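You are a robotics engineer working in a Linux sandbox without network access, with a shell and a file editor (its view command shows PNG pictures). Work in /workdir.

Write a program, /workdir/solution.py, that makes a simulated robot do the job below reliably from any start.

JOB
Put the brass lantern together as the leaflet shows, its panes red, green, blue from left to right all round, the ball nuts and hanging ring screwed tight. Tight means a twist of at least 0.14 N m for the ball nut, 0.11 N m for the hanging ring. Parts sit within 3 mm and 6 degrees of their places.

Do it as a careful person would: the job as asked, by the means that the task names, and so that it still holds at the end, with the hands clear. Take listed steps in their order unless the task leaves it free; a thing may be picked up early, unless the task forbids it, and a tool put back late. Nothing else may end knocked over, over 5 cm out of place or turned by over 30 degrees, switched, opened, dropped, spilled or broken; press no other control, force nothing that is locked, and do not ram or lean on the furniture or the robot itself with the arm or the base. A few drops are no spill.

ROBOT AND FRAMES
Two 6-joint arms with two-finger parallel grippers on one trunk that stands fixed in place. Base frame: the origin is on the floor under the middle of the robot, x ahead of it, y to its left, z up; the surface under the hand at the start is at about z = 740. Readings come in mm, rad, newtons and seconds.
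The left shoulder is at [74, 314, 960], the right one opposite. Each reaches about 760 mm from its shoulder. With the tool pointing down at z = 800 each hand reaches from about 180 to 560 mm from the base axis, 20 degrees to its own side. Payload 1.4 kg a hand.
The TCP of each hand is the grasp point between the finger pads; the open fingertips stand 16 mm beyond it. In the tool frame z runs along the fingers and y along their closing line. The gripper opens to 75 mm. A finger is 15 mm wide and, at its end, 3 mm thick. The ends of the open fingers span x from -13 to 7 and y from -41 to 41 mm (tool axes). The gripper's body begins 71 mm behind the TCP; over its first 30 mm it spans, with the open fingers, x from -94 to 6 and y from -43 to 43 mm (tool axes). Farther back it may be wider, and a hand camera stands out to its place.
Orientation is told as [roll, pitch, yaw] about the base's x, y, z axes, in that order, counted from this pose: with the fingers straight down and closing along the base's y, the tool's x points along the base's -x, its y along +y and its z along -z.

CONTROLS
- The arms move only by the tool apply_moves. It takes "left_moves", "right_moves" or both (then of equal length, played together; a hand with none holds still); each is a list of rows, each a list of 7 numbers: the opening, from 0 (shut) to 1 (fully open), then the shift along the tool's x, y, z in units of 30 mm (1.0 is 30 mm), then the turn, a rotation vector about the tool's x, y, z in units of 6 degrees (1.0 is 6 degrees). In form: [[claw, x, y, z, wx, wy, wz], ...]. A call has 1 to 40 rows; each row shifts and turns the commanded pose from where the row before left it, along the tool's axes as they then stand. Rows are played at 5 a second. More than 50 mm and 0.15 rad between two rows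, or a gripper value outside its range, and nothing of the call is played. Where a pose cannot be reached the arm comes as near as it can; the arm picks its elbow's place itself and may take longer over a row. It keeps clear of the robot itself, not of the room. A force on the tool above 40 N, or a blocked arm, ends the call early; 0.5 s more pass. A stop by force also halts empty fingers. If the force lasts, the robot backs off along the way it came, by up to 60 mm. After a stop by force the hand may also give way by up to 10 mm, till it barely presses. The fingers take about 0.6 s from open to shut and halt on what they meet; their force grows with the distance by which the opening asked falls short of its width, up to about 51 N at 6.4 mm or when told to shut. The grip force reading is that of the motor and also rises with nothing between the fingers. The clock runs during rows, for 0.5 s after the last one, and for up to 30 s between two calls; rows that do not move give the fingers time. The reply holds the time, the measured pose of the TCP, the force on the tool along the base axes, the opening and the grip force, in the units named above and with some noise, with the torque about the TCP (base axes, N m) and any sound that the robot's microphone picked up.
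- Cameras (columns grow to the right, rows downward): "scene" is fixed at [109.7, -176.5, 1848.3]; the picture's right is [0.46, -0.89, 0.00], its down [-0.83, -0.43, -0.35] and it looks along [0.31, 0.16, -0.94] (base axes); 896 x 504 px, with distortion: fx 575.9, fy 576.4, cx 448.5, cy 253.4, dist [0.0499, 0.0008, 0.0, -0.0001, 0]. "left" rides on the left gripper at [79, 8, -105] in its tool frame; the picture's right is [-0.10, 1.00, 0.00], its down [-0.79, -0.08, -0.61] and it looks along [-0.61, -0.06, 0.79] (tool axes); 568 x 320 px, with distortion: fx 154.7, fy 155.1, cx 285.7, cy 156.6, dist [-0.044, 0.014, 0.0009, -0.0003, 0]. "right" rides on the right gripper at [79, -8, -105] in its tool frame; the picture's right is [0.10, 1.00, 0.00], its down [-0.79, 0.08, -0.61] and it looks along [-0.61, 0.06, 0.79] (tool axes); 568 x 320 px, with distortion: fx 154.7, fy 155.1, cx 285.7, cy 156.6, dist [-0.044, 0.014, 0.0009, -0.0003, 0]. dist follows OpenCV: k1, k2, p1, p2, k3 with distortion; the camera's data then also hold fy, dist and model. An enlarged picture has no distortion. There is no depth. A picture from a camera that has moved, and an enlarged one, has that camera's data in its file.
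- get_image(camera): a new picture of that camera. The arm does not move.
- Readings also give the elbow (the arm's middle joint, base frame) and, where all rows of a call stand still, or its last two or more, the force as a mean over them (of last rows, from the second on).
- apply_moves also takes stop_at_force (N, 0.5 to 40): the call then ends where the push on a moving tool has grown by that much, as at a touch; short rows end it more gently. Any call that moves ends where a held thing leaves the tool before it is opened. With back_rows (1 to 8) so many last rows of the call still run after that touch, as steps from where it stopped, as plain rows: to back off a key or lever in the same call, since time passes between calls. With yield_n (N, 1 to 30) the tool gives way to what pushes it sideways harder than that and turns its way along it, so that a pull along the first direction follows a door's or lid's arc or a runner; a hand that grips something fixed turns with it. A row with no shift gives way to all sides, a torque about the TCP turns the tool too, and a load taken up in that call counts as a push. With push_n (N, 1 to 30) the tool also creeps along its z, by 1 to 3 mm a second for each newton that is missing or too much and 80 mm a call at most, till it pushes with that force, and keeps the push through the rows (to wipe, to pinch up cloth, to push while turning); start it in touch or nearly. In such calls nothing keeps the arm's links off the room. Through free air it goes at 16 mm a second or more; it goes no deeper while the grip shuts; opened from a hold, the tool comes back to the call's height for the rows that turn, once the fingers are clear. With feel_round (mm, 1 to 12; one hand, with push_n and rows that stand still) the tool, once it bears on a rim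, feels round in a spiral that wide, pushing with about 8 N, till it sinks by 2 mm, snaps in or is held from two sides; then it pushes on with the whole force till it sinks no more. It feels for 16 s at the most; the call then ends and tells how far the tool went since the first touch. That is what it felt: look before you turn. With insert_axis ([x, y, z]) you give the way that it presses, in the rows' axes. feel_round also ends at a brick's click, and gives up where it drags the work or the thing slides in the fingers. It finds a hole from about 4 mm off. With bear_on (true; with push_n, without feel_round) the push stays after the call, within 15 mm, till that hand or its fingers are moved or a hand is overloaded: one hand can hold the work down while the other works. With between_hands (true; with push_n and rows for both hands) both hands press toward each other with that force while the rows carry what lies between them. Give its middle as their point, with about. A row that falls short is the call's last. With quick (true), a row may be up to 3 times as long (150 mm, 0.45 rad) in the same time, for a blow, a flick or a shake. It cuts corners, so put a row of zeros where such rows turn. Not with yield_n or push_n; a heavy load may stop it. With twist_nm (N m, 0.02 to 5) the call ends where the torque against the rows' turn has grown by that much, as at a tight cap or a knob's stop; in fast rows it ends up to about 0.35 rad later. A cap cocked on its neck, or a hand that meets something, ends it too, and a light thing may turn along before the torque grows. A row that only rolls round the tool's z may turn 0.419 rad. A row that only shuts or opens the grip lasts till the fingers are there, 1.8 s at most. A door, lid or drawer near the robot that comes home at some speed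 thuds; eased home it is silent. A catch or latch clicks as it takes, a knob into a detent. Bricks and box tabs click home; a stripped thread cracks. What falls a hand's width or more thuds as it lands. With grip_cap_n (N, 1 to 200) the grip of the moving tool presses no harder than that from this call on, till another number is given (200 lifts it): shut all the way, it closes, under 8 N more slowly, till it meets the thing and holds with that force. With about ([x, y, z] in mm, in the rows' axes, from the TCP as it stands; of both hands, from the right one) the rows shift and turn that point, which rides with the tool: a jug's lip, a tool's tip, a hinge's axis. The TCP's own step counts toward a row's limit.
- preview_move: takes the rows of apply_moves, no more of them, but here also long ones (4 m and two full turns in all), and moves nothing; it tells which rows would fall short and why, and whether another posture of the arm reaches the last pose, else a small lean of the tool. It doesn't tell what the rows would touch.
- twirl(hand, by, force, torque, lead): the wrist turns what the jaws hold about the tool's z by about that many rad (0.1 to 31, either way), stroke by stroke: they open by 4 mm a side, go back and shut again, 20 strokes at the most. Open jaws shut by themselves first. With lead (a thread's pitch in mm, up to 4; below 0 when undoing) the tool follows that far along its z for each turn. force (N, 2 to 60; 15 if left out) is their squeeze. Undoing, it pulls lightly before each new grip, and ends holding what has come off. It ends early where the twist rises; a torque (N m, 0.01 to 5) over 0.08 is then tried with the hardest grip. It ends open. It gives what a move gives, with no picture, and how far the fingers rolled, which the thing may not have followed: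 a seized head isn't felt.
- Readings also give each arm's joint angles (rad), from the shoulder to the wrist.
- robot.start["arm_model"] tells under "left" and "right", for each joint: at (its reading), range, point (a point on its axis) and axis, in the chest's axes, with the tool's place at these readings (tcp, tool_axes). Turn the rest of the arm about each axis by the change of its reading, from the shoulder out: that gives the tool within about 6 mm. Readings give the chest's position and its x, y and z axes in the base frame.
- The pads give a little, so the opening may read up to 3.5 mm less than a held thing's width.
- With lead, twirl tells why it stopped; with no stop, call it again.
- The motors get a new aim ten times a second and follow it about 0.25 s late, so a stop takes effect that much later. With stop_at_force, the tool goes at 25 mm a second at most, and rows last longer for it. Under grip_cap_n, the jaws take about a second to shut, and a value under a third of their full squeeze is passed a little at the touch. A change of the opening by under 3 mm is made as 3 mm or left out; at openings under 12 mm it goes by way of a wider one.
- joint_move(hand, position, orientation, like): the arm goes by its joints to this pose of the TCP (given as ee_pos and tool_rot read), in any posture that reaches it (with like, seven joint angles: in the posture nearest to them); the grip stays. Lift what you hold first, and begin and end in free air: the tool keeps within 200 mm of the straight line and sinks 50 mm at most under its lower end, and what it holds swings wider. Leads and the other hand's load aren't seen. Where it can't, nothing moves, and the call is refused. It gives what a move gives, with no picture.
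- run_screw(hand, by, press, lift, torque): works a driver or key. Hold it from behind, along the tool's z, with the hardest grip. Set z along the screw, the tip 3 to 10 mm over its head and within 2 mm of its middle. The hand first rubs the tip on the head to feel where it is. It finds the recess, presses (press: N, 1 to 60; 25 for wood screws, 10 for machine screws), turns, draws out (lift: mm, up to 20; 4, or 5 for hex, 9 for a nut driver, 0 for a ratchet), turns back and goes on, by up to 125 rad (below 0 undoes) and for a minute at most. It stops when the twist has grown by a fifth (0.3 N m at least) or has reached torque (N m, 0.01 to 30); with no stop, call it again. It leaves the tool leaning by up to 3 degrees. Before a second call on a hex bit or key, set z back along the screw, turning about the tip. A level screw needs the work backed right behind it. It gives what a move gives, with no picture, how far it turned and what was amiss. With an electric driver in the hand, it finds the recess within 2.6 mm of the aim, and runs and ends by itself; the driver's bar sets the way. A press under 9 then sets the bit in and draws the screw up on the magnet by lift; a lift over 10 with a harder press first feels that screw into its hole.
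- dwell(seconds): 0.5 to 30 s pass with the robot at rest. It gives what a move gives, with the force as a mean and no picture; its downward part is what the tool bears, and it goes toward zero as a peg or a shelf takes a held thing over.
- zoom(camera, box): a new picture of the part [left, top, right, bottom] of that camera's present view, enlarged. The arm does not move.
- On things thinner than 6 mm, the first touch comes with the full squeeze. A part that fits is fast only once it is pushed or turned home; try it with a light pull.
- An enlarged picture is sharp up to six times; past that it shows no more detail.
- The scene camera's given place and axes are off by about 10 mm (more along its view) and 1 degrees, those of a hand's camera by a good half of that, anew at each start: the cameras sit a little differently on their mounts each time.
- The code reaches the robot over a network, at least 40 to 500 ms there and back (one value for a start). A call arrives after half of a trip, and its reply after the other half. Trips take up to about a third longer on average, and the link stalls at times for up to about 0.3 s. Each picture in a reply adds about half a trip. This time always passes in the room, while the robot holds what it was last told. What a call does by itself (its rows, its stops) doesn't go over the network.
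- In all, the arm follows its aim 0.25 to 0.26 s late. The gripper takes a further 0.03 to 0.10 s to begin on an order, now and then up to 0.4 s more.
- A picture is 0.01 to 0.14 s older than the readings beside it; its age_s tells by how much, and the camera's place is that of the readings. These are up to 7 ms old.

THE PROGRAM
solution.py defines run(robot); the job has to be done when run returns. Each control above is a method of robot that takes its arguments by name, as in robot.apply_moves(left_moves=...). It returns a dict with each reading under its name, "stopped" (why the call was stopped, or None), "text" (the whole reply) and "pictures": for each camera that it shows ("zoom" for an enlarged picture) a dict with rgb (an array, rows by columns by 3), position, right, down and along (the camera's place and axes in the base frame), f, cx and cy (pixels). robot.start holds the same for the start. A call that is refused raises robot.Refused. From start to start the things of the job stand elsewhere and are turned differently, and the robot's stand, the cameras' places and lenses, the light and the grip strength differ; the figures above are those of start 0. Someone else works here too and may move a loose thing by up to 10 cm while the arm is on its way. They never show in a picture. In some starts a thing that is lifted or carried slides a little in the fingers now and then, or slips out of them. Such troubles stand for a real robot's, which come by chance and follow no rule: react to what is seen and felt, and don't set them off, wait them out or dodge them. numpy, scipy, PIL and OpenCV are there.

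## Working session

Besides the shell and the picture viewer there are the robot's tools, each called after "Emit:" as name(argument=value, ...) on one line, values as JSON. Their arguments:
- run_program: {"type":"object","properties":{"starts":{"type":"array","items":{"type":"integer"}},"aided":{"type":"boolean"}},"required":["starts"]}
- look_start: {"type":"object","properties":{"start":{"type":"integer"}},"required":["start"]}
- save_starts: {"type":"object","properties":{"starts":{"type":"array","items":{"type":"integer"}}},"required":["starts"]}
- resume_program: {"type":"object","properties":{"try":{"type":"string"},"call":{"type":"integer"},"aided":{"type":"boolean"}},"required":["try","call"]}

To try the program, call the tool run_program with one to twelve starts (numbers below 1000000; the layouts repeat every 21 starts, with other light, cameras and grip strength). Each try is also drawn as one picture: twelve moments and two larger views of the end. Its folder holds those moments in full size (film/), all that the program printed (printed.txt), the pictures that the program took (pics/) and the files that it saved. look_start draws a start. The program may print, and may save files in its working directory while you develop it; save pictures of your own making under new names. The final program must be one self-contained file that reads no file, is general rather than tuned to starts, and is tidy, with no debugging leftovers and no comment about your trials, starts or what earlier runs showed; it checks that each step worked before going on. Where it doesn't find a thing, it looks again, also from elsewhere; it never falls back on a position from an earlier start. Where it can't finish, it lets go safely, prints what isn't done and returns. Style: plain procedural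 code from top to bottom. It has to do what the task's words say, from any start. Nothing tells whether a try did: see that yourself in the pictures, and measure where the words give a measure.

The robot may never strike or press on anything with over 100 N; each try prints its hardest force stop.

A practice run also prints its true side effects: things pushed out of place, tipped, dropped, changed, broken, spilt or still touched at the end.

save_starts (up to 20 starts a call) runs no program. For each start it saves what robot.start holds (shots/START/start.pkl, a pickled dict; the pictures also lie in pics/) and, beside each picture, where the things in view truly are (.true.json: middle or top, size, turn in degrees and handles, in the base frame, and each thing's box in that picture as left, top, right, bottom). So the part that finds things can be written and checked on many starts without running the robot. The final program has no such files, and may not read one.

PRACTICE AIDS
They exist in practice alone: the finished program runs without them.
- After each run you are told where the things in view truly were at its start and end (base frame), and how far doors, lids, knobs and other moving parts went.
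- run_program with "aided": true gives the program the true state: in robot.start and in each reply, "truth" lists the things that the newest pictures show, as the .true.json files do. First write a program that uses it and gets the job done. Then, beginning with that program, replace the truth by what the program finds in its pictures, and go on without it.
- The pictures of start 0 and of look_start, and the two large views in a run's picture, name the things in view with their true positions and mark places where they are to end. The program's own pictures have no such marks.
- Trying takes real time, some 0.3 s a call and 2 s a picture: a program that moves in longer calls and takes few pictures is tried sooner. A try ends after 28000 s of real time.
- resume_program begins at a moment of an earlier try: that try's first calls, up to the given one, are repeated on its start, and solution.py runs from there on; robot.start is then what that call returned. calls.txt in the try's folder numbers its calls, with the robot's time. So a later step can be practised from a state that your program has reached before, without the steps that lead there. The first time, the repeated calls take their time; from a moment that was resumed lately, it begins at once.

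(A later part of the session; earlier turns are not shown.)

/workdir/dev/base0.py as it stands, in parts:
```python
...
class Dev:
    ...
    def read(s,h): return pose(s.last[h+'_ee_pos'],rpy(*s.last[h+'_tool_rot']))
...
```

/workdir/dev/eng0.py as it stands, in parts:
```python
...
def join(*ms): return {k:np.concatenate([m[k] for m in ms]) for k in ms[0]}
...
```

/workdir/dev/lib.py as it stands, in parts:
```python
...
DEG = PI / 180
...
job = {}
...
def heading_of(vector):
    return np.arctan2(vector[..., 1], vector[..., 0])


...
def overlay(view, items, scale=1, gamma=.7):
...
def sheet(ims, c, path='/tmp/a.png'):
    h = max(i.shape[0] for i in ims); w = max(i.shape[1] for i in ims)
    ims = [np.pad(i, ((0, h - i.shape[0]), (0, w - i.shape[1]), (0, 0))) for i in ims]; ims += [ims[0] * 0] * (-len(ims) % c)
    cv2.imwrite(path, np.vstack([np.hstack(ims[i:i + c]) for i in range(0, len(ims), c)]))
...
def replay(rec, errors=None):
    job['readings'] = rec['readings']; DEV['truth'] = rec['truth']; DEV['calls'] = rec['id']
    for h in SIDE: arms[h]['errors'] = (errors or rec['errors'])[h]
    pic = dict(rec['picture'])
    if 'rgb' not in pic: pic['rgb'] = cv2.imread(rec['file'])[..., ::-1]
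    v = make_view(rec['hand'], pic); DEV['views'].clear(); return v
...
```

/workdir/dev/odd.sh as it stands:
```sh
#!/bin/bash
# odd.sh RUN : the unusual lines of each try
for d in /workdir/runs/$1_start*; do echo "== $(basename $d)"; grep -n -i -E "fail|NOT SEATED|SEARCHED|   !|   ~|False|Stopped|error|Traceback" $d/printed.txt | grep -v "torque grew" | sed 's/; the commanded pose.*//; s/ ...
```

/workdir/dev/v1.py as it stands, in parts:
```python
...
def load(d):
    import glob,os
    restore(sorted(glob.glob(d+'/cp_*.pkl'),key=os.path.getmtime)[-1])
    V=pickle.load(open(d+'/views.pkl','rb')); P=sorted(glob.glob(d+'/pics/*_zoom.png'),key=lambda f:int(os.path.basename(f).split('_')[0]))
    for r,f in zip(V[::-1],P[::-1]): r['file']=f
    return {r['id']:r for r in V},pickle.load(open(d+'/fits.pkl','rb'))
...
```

```bash
cd /workdir/dev; bash odd.sh 031 170; for d in ../runs/031_start*; do echo $(basename $d) $(grep -o "tighten [0-9.]*" $d/printed.txt | cut -d' ' -f2); done; ls ../runs/031_start139 ../runs/031_start139/film; ls *.py | tr '\n' ' '
```

```text
== 031_start137
18:[178 377s] enter False 9.5(-1.0 -0.6 F-0) 3.5(-0.5 -0.9 F8) 3.5(0.8 0.9 F7) 3.5(-0.1 -0.4 F7)
26:[194 402s]    sight candle 25 False None
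28:[202 422s] located candle 481.1 -221.6 781.2 t1 off 71 61/59 SEARCHED
== 031_start138
== 031_start139
== 031_start140
23:[178 326s] steer grip change 1.7 -1.5 -0.9 -0.0 0.3 -0.0 FAILED
31:[179 332s] failed: set_in right from install
98:[406 683s] enter False 115.3(0.3 1.0 F-3) 110.9(-0.8 0.7 F19) 110.7(-0.7 0.6 F19) 110.4(0.6 0.7 F18)
== 031_start141
== 031_start142
84:[359 767s] enter False 116.0(-0.0 0.7 F-4) 111.1(-1.5 1.2 F21) 111.0(1.2 1.1 F18) 111.0(1.6 0.6 F18)
94:   ! apply_moves stopped in row 7 (right hand): the held thing left the tool
95:[387 817s] failed: travel right from bring_over
96:[387 817s] failed: set_in right from install
== 031_start143
== 031_start144
== 031_start145
23:[152 362s]    sight candle 25 False None
25:[160 380s] located candle 543.8 -358.2 782.0 t1 off 65 59/55 SEARCHED
== 031_start146
96:   ! apply_moves stopped in row 6 (right hand): the held thing left the tool
97:[408 864s] failed: glide right from lift
98:[410 867s] failed: lift right from pick_for
175:   ! apply_moves stopped in row 18 (left hand): the held thing left the tool
176:[787 1651s] failed: travel left from put_down
177:[788 1652s] put down False [316.2 452.  744.4] tilt 18.0 yaw -176.3
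178:[793 1660s]    sight ring 25 False None
181:[801 1675s] located ring 455.1 452.1 753.8 t97 off 33 56/62 SEARCHED
== 031_start147
== 031_start148
031_start137 0.33 0.28 0.24 0.31
031_start138 0.27 0.41 0.34 0.30
031_start139 0.29 0.28 0.28 0.26
031_start140 0.29 0.28 0.33 0.23
031_start141 0.34 0.26 0.32 0.43
031_start142 0.26 0.30 0.26 0.32
031_start143 0.29 0.27 0.26 0.38
031_start144 0.29 0.35 0.26 0.24
031_start145 0.27 0.32 0.27 0.27
031_start146 0.28 0.31 0.29 0.48
031_start147 0.28 0.26 0.30 0.31
031_start148 0.26 0.26 0.29 0.40
../runs/031_start139:
calls.txt
cp_10nut.pkl
cp_11nut.pkl
cp_12nut.pkl
cp_13dome.pkl
cp_14ring.pkl
cp_1cup.pkl
cp_2candle.pkl
cp_3pane.pkl
cp_4pane.pkl
cp_5pane.pkl
cp_6pane.pkl
cp_7pane.pkl
cp_8pane.pkl
cp_9crown.pkl
film
film.png
fits.pkl
hang.txt
lag.pkl
pics
printed.txt
solution.py
views.pkl

../runs/031_start139/film:
00_0s.png
01_45s.png
02_85s.png
03_168s.png
04_244s.png
05_346s.png
06_482s.png
07_670s.png
08_874s.png
09_1080s.png
10_1262s.png
11_1456s.png
base0.py dog.py e1.py e10.py e11.py e12.py e13.py e14.py e15.py e16.py e17.py e18.py e2.py e3.py e4.py e5.py e6.py e7.py e8.py e9.py ed.py eng0.py k0.py lib.py log.py mock.py p60.py p61.py sfit.py t1.py t10.py t11.py t12.py t13.py t14.py t15.py t16.py t17.py t18.py t19.py t2.py t20.py t21.py t22.py t23.py t24.py t25.py t26.py t27.py t28.py t29.py t3.py t30.py t31.py t32.py t33.py t34.py t35.py t36.py t37.py t38.py t39.py t4.py t40.py t41.py t42.py t43.py t44.py t45.py t46.py t47.py t48.py t49.py t5.py t50.py t51.py t52.py t53.py t54.py t55.py t56.py t6.py t7.py t8.py t9.py tools.py v1.py 
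```

```bash
cd /workdir/dev; cat v1.py; cat > t57.py <<'E'
import sys, re, glob, cv2, numpy as np, pickle
from lib import sheet
ims = []
for d in sorted(glob.glob('../runs/%s_start*' % sys.argv[1])):
    F = pickle.load(open(d + '/fits.pkl', 'rb'))
    n = [int(m) for m in re.findall(r'\[(\d+) .*checkpoint 9crown', open(d + '/printed.txt').read())][0]
    f = [f for f in F if f['by'] == 'measure' and f['ids'][0] > n][0]
    files = sorted(glob.glob(d + '/pics/*zoom.png'))
    V = pickle.load(open(d + '/views.pkl', 'rb'))
    print(d, f['ids'], len(files), len(V))
E
python3 t57.py 031 | head -3; ls ../runs/031_start139/pics | head -8; python3 -c "
import cv2; print(cv2.imread('/workdir/runs/031_start139/film.png').shape, cv2.imread('/workdir/runs/031_start139/film/11_1456s.png').shape)"
```

```text
"""v1.py RUNDIR scale cols ids... : overlays of the fits that used these views"""
from lib import *
import pickle,sys
def load(d):
    import glob,os
    restore(sorted(glob.glob(d+'/cp_*.pkl'),key=os.path.getmtime)[-1])
    V=pickle.load(open(d+'/views.pkl','rb')); P=sorted(glob.glob(d+'/pics/*_zoom.png'),key=lambda f:int(os.path.basename(f).split('_')[0]))
    for r,f in zip(V[::-1],P[::-1]): r['file']=f
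    return {r['id']:r for r in V},pickle.load(open(d+'/fits.pkl','rb'))
def models(f): return [joined(MODELS['frame'],*[moved(MODELS[k],s) for k,s in f['seats']]) if k=='lantern' else MODELS[k] for k in f['kinds']]
if __name__=='__main__':
    R,F=load('../runs/'+sys.argv[1]); ims=[]
    for i in sys.argv[4:]:
        raw=i.endswith('r'); i=int(i.rstrip('r')); v=replay(R[i]); f=[f for f in F if i in f['ids']]
        im=overlay(v,[] if raw or not f else list(zip(models(f[-1]),f[-1]['after'])),float(sys.argv[2])); cv2.putText(im,str(i),(5,20),0,.6,(0,255,255),2); ims.append(im)
    sheet(ims,int(sys.argv[3]))
../runs/031_start137 [452, 453] 269 269
../runs/031_start138 [405, 406] 243 243
../runs/031_start139 [409, 410] 250 250
000_left.json
000_left.png
000_right.json
000_right.png
000_scene.json
000_scene.png
002_zoom.json
002_zoom.png
(1000, 1280, 3) (400, 640, 3)
```

View /workdir/runs/031_start139/film.png

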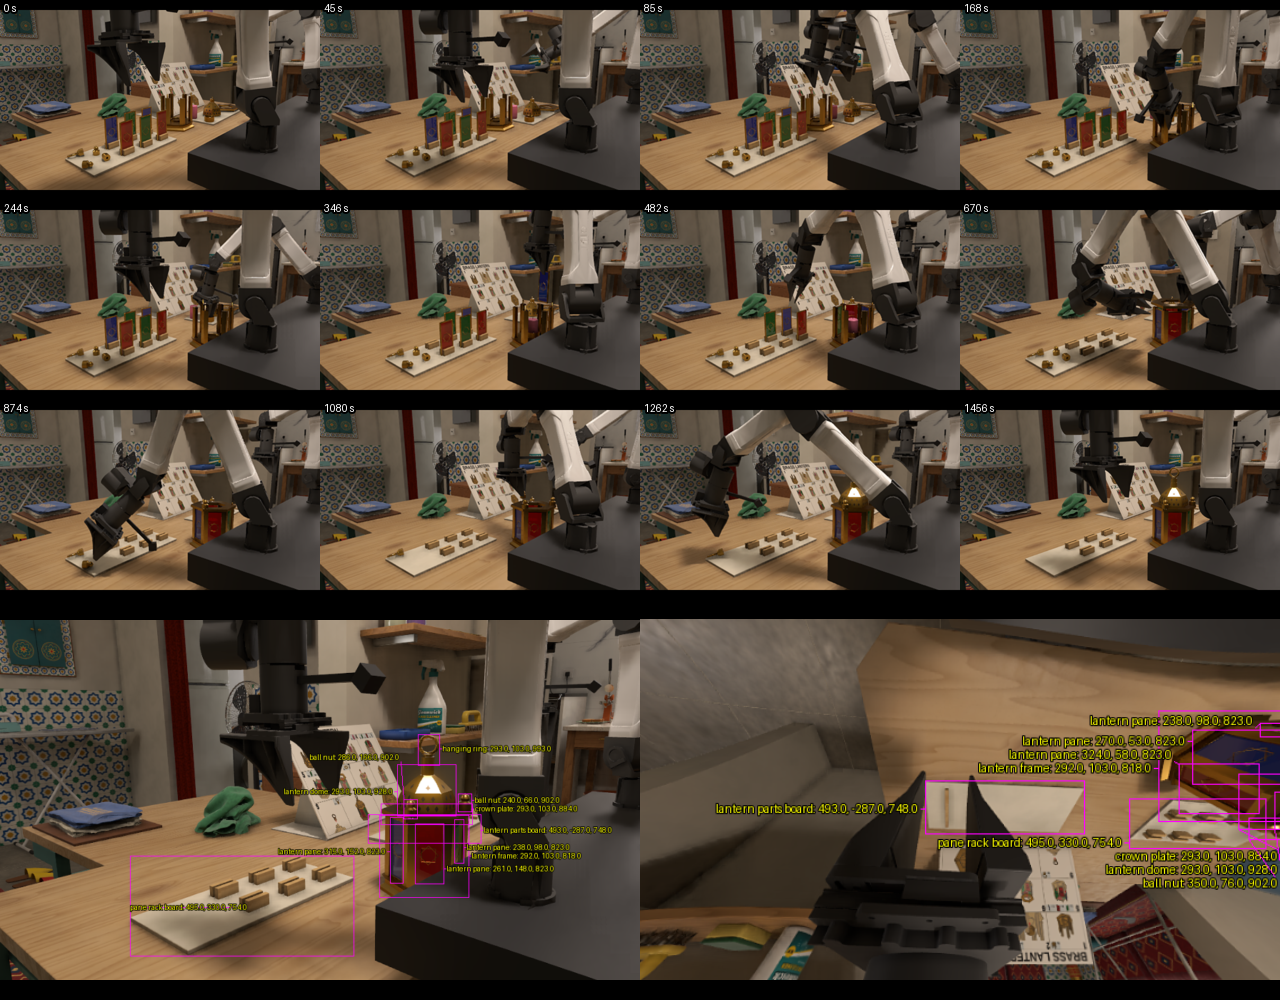

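```bash
cd /workdir/dev; cat > t57.py <<'E'
import sys, re, glob
from v1 import *
ims = []
for d in sorted(glob.glob('../runs/%s_start*' % sys.argv[1])):
    R, F = load(d)
    n = [int(m) for m in re.findall(r'\[(\d+) .*checkpoint 9crown', open(d + '/printed.txt').read())][0]
    f = [f for f in F if f['by'] == 'measure' and f['ids'][0] <= n][-1]
    v = replay(R[f['ids'][0]]); im = overlay(v, [], 0.75, .55); cv2.putText(im, d[-3:], (5, 20), 0, .6, (0, 255, 255), 2); ims.append(im)
    ps = sorted((round(heading_of(p['seat'][:3, 3]) / DEG) % 360, p['colour'][0]) for p in job['parts'] if p['kind'] == 'pane')
    print(d[-3:], ''.join(c for _, c in ps))
sheet(ims, 3)
E
rm -f /tmp/a.png; python3 t57.py 031
```

```text
137 gbrgbr
138 gbrgbr
139 rgbrgb
140 gbrgbr
141 gbrgbr
142 gbrgbr
143 gbrgbr
144 gbrgbr
145 gbrgbr
146 gbrgbr
147 gbrgbr
148 gbrgbr
```

View /tmp/a.png

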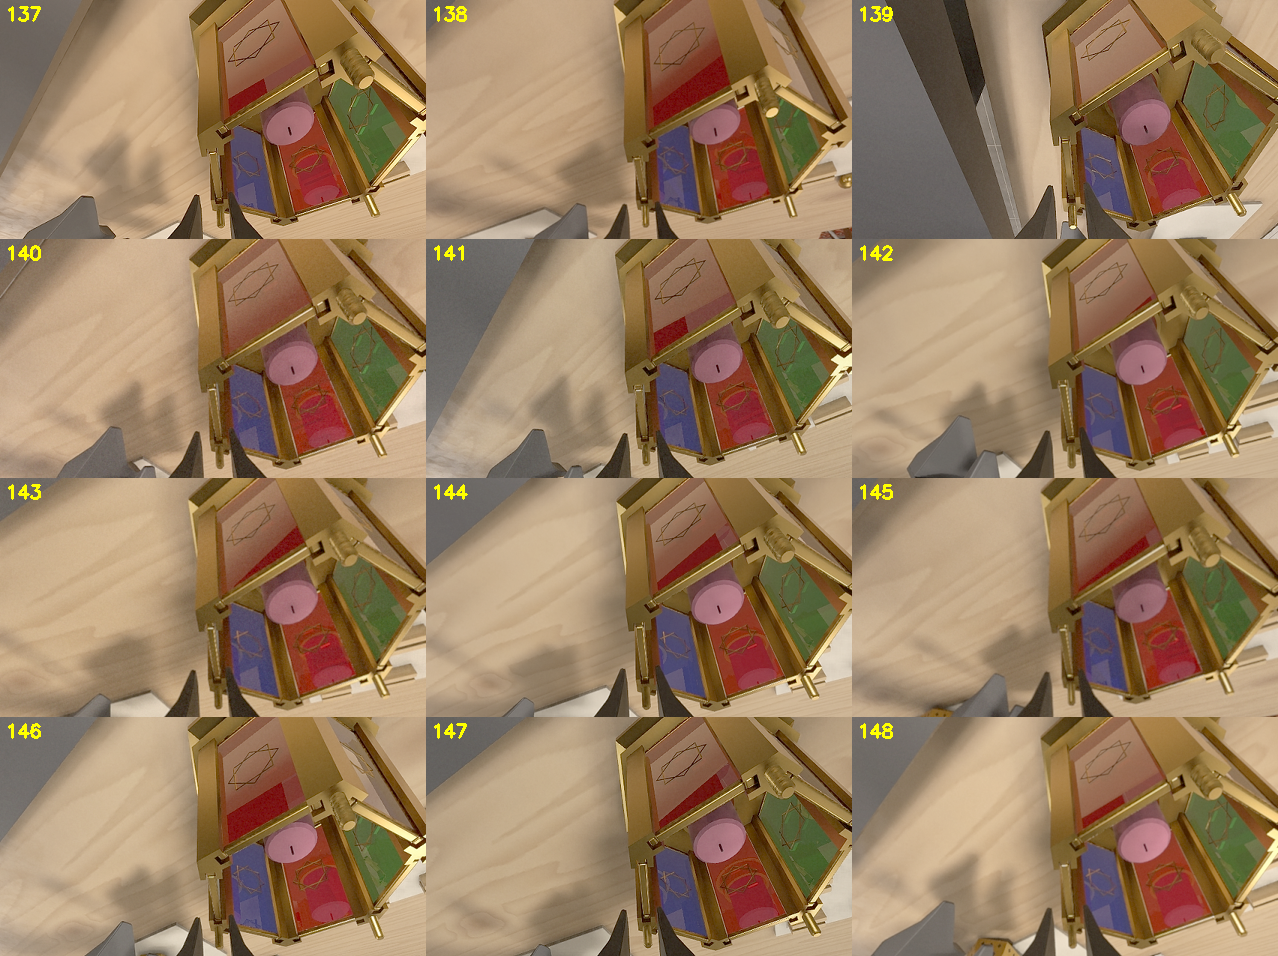

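```bash
cd /workdir/dev; sed -n 19,42p ../runs/031_start140/printed.txt | cut -c1-170; echo; sed -n 90,108p ../runs/031_start142/printed.txt | cut -c1-170; echo; sed -n 10,25p ../runs/031_start137/printed.txt | cut -c1-170; echo; for d in ../runs/031_start*; do grep -A1 "SEATED cup" $d/printed.txt | tail -1; done
```

```text
     139 0.3 0.2 -0.6 0.4 0.9 -0.1 | 66/66/39/58 
[140 276s r471 c44] checkpoint 2candle
[145 288s r485 c44] located candle 520.2 -220.0 781.8 t1 off 3 60/64 
[153 298s r499 c45]  grasp r candle gap 34.9 60 nudge -0.6 0.8 -1.2 fit -0.3 0.1 0.7 -0.4 -0.3 -0.0 p18
[178 326s r563 c50] steer grip change 1.7 -1.5 -0.9 -0.0 0.3 -0.0 FAILED
     159 3.4 -0.5 132.4 0.3 0.6 0.1 | 69/68/55/60 
     162 0.5 0.9 131.7 -0.0 0.6 0.1 | 69/68/57/58 
     165 -1.0 -0.2 29.0 -0.3 0.1 -0.1 | 63/66/59/55 
     168 -2.1 1.7 25.9 1.0 1.7 0.2 | 64/67/53/43 WIDE
     171 1.3 -0.2 24.0 -0.8 -1.1 0.2 | 64/67/61/55 WIDE
     174 1.9 -0.7 26.6 -0.7 -1.1 0.2 | 64/67/59/54 
     177 -4.5 1.9 26.2 1.9 3.4 -0.2 | 64/67/54/36 WIDE
[179 332s r571 c50] failed: set_in right from install
[201 360s r625 c53] steer grip change 0.1 -0.1 -0.2 0.0 0.1 0.0 
     188 -1.1 2.4 131.1 0.3 0.3 0.0 | 68/66/54/60 
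     191 0.3 1.9 27.0 -0.1 0.5 -0.0 | 66/66/60/55 
     194 0.0 1.3 25.3 0.0 0.2 -0.0 | 65/66/58/55 
     197 1.7 -0.9 27.8 -0.2 -0.2 -0.1 | 65/66/58/56 
     200 0.1 -0.8 26.1 -0.1 -0.0 -0.1 | 64/66/58/54 
[203 363s r631 c53] lower True 27.7(0.2 -0.5 F-2) 26.1(0.1 -0.8 F-0) 14.3(0.4 -1.0 F1) 1.0(-0.0 -1.1 F6)
[207 367s r637 c53] SEATED candle
     206 -0.3 -0.5 1.7 -0.0 0.4 0.0 | 67/67/55/51 
[207 367s r637 c53] checkpoint 3pane
[212 379s r653 c54] located pane 525.9 257.6 801.2 t1 off 1 61/55 

     372 1.7 -0.7 -0.4 -0.1 0.2 -0.7 | 65/68/61/68 
[373 785s r1330 c65] checkpoint 9crown
[378 800s r1352 c66] located crown 493.6 -435.8 759.5 t0 off 1 72/71 
[384 810s r1367 c66]  grasp r crown gap 27.9 67 nudge 0.6 1.4 -0.0 fit -0.5 -0.1 0.9 0.3 -0.1 0.2 p0
   ! apply_moves stopped in row 7 (right hand): the held thing left the tool; the commanded pose is now the measured one []
[387 817s r1380 c67] failed: travel right from bring_over
[387 817s r1380 c67] failed: set_in right from install
[393 827s r1394 c67]    sight crown 25 True ('[ 565.9 -372.4  751.8] tilt 7.3 yaw 41.0', '55/50')
[393 827s r1394 c67] located crown 566.4 -372.3 755.8 t7 off 42 55/50 
[400 840s r1412 c67]  grasp r crown gap 27.9 72 nudge 4.3 3.4 -3.0 fit 0.1 0.9 2.6 0.1 2.5 -1.2 p16
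[410 859s r1456 c68] steer grip change -0.9 -1.1 2.8 0.1 0.4 -0.2 
     406 -0.1 -1.6 36.8 -0.0 0.5 -0.4 | 66/67/72/70 
     409 0.1 0.3 19.2 0.2 0.0 0.1 | 64/66/70/68 
[412 864s r1464 c68] lower True 19.2(0.1 0.3 F0) 10.6(-0.0 -0.0 F0) -0.5(0.0 -0.2 F1)
[416 868s r1473 c68] SEATED crown
     415 -0.0 -0.1 -0.4 -0.1 -0.1 0.2 | 66/69/69/68 
[416 868s r1473 c68] checkpoint 10nut
[421 880s r1490 c69] located nut 465.5 394.6 760.7 t88 off 3 61/63 
[428 897s r1514 c70]  grasp l nut gap 20.7 64 nudge -3.0 0.4 -0.1 fit 0.7 0.0 -0.3 -0.3 0.3 0.0 p31

[149 328s r509 c53] located cup 431.8 -199.2 762.2 t1 off 2 59/56 
[155 343s r526 c53]  grasp r cup gap 28.8 56 nudge 0.0 0.0 0.0 fit 0.6 0.3 -0.1 0.1 -0.4 -0.0 p16
[174 367s r568 c55] steer grip change 1.6 0.5 -1.3 0.0 0.0 -0.0 
     161 1.0 1.7 131.8 -0.3 -0.1 0.1 | 67/69/55/58 
     164 3.0 0.7 49.2 -1.2 -7.0 0.1 | 66/64/40/60 
     167 2.0 -2.0 9.2 -1.5 -6.5 -0.0 | 63/63/31/51 
     170 -1.7 -1.9 5.6 -1.5 -5.6 -0.0 | 62/63/37/48 
     173 -2.0 -1.7 5.4 -1.3 -5.6 -0.1 | 62/64/37/47 
[178 377s r583 c55] enter False 9.5(-1.0 -0.6 F-0) 3.5(-0.5 -0.9 F8) 3.5(0.8 0.9 F7) 3.5(-0.1 -0.4 F7)
[184 383s r596 c56] steer grip change 1.2 -0.6 -2.4 0.0 0.0 0.0 
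     180 0.9 0.1 48.6 -1.3 -4.6 -0.0 | 65/64/43/60 
     183 -6.2 -1.6 7.8 -0.4 -2.3 0.0 | 63/63/0/55 
[185 386s r600 c56] lower True 8.5(-0.2 0.1 F-2) 12.3(0.6 0.1 F-1) 1.2(1.6 -0.1 F4)
[189 390s r608 c56] SEATED cup
     188 0.2 -0.0 -0.7 0.1 0.9 -0.1 | 63/67/40/57 
[189 390s r608 c56] checkpoint 2candle

     188 0.2 -0.0 -0.7 0.1 0.9 -0.1 | 63/67/40/57 
     140 -0.8 0.8 -0.4 0.5 0.9 -0.1 | 64/64/38/50 
     140 -1.8 -0.7 -0.3 -0.7 0.3 0.2 | 65/67/39/52 
     139 0.3 0.2 -0.6 0.4 0.9 -0.1 | 66/66/39/58 
     143 0.1 -0.7 -0.4 -0.1 1.1 -0.1 | 66/65/44/57 
     136 -1.3 -0.1 -0.8 0.1 1.4 -0.0 | 63/66/40/52 
     142 -2.0 -1.3 -0.8 -1.6 2.1 -0.1 | 63/63/40/47 
     137 -1.8 1.0 -1.1 0.4 1.6 0.2 | 65/66/40/54 
     146 -0.0 0.1 -0.6 0.4 0.9 -0.1 | 64/60/39/48 
     152 -0.8 0.4 -0.8 0.0 1.0 -0.1 | 65/61/39/59 
     176 -0.8 0.2 -0.9 0.2 1.1 -0.0 | 64/67/41/55 
     137 -0.8 -0.4 -0.3 0.1 1.0 -0.2 | 62/60/35/62 
```

```bash
cd /workdir/dev; rm -rf src_031; cp -r src src_031; cat src/*.py > ../solution.py; cd ..; python3 -m py_compile solution.py; wc -l solution.py; awk 'length>120' solution.py; grep -n -E "open\(|pickle|truth|import |print\(|while " solution.py; python3 -m pyflakes solution.py 2>&1 | head; python3 - <<'E'
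import ast,re
s=open('/workdir/solution.py').read(); t=ast.parse(s)
names=[n.name for n in t.body if isinstance(n,ast.FunctionDef)]+[x.id for n in t.body if isinstance(n,ast.Assign) for g in n.targets for x in ast.walk(g) if isinstance(x,ast.Name)]
print('unused:',[n for n in names if len(re.findall(r'\b'+n+r'\b',s))<2])
E
md5sum solution.py
```

```text
1955 solution.py
7:import cv2
8:import numpy as np
9:from numpy.linalg import inv, norm
10:from scipy.optimize import least_squares
11:from scipy.spatial.transform import Rotation
1651:    while tries < 6:
1943:        print('The lantern is put together.')
1949:        print('Stopped: %s. Not built in: %s.' % (trouble, ', '.join(left) or 'nothing'))
1955:            print('The %s hand could not be cleared: %s.' % (hand, trouble))
python3.13: No module named pyflakes
unused: []
d45e4ea5b6dc5e957883fd6443b2f1af  solution.py
```

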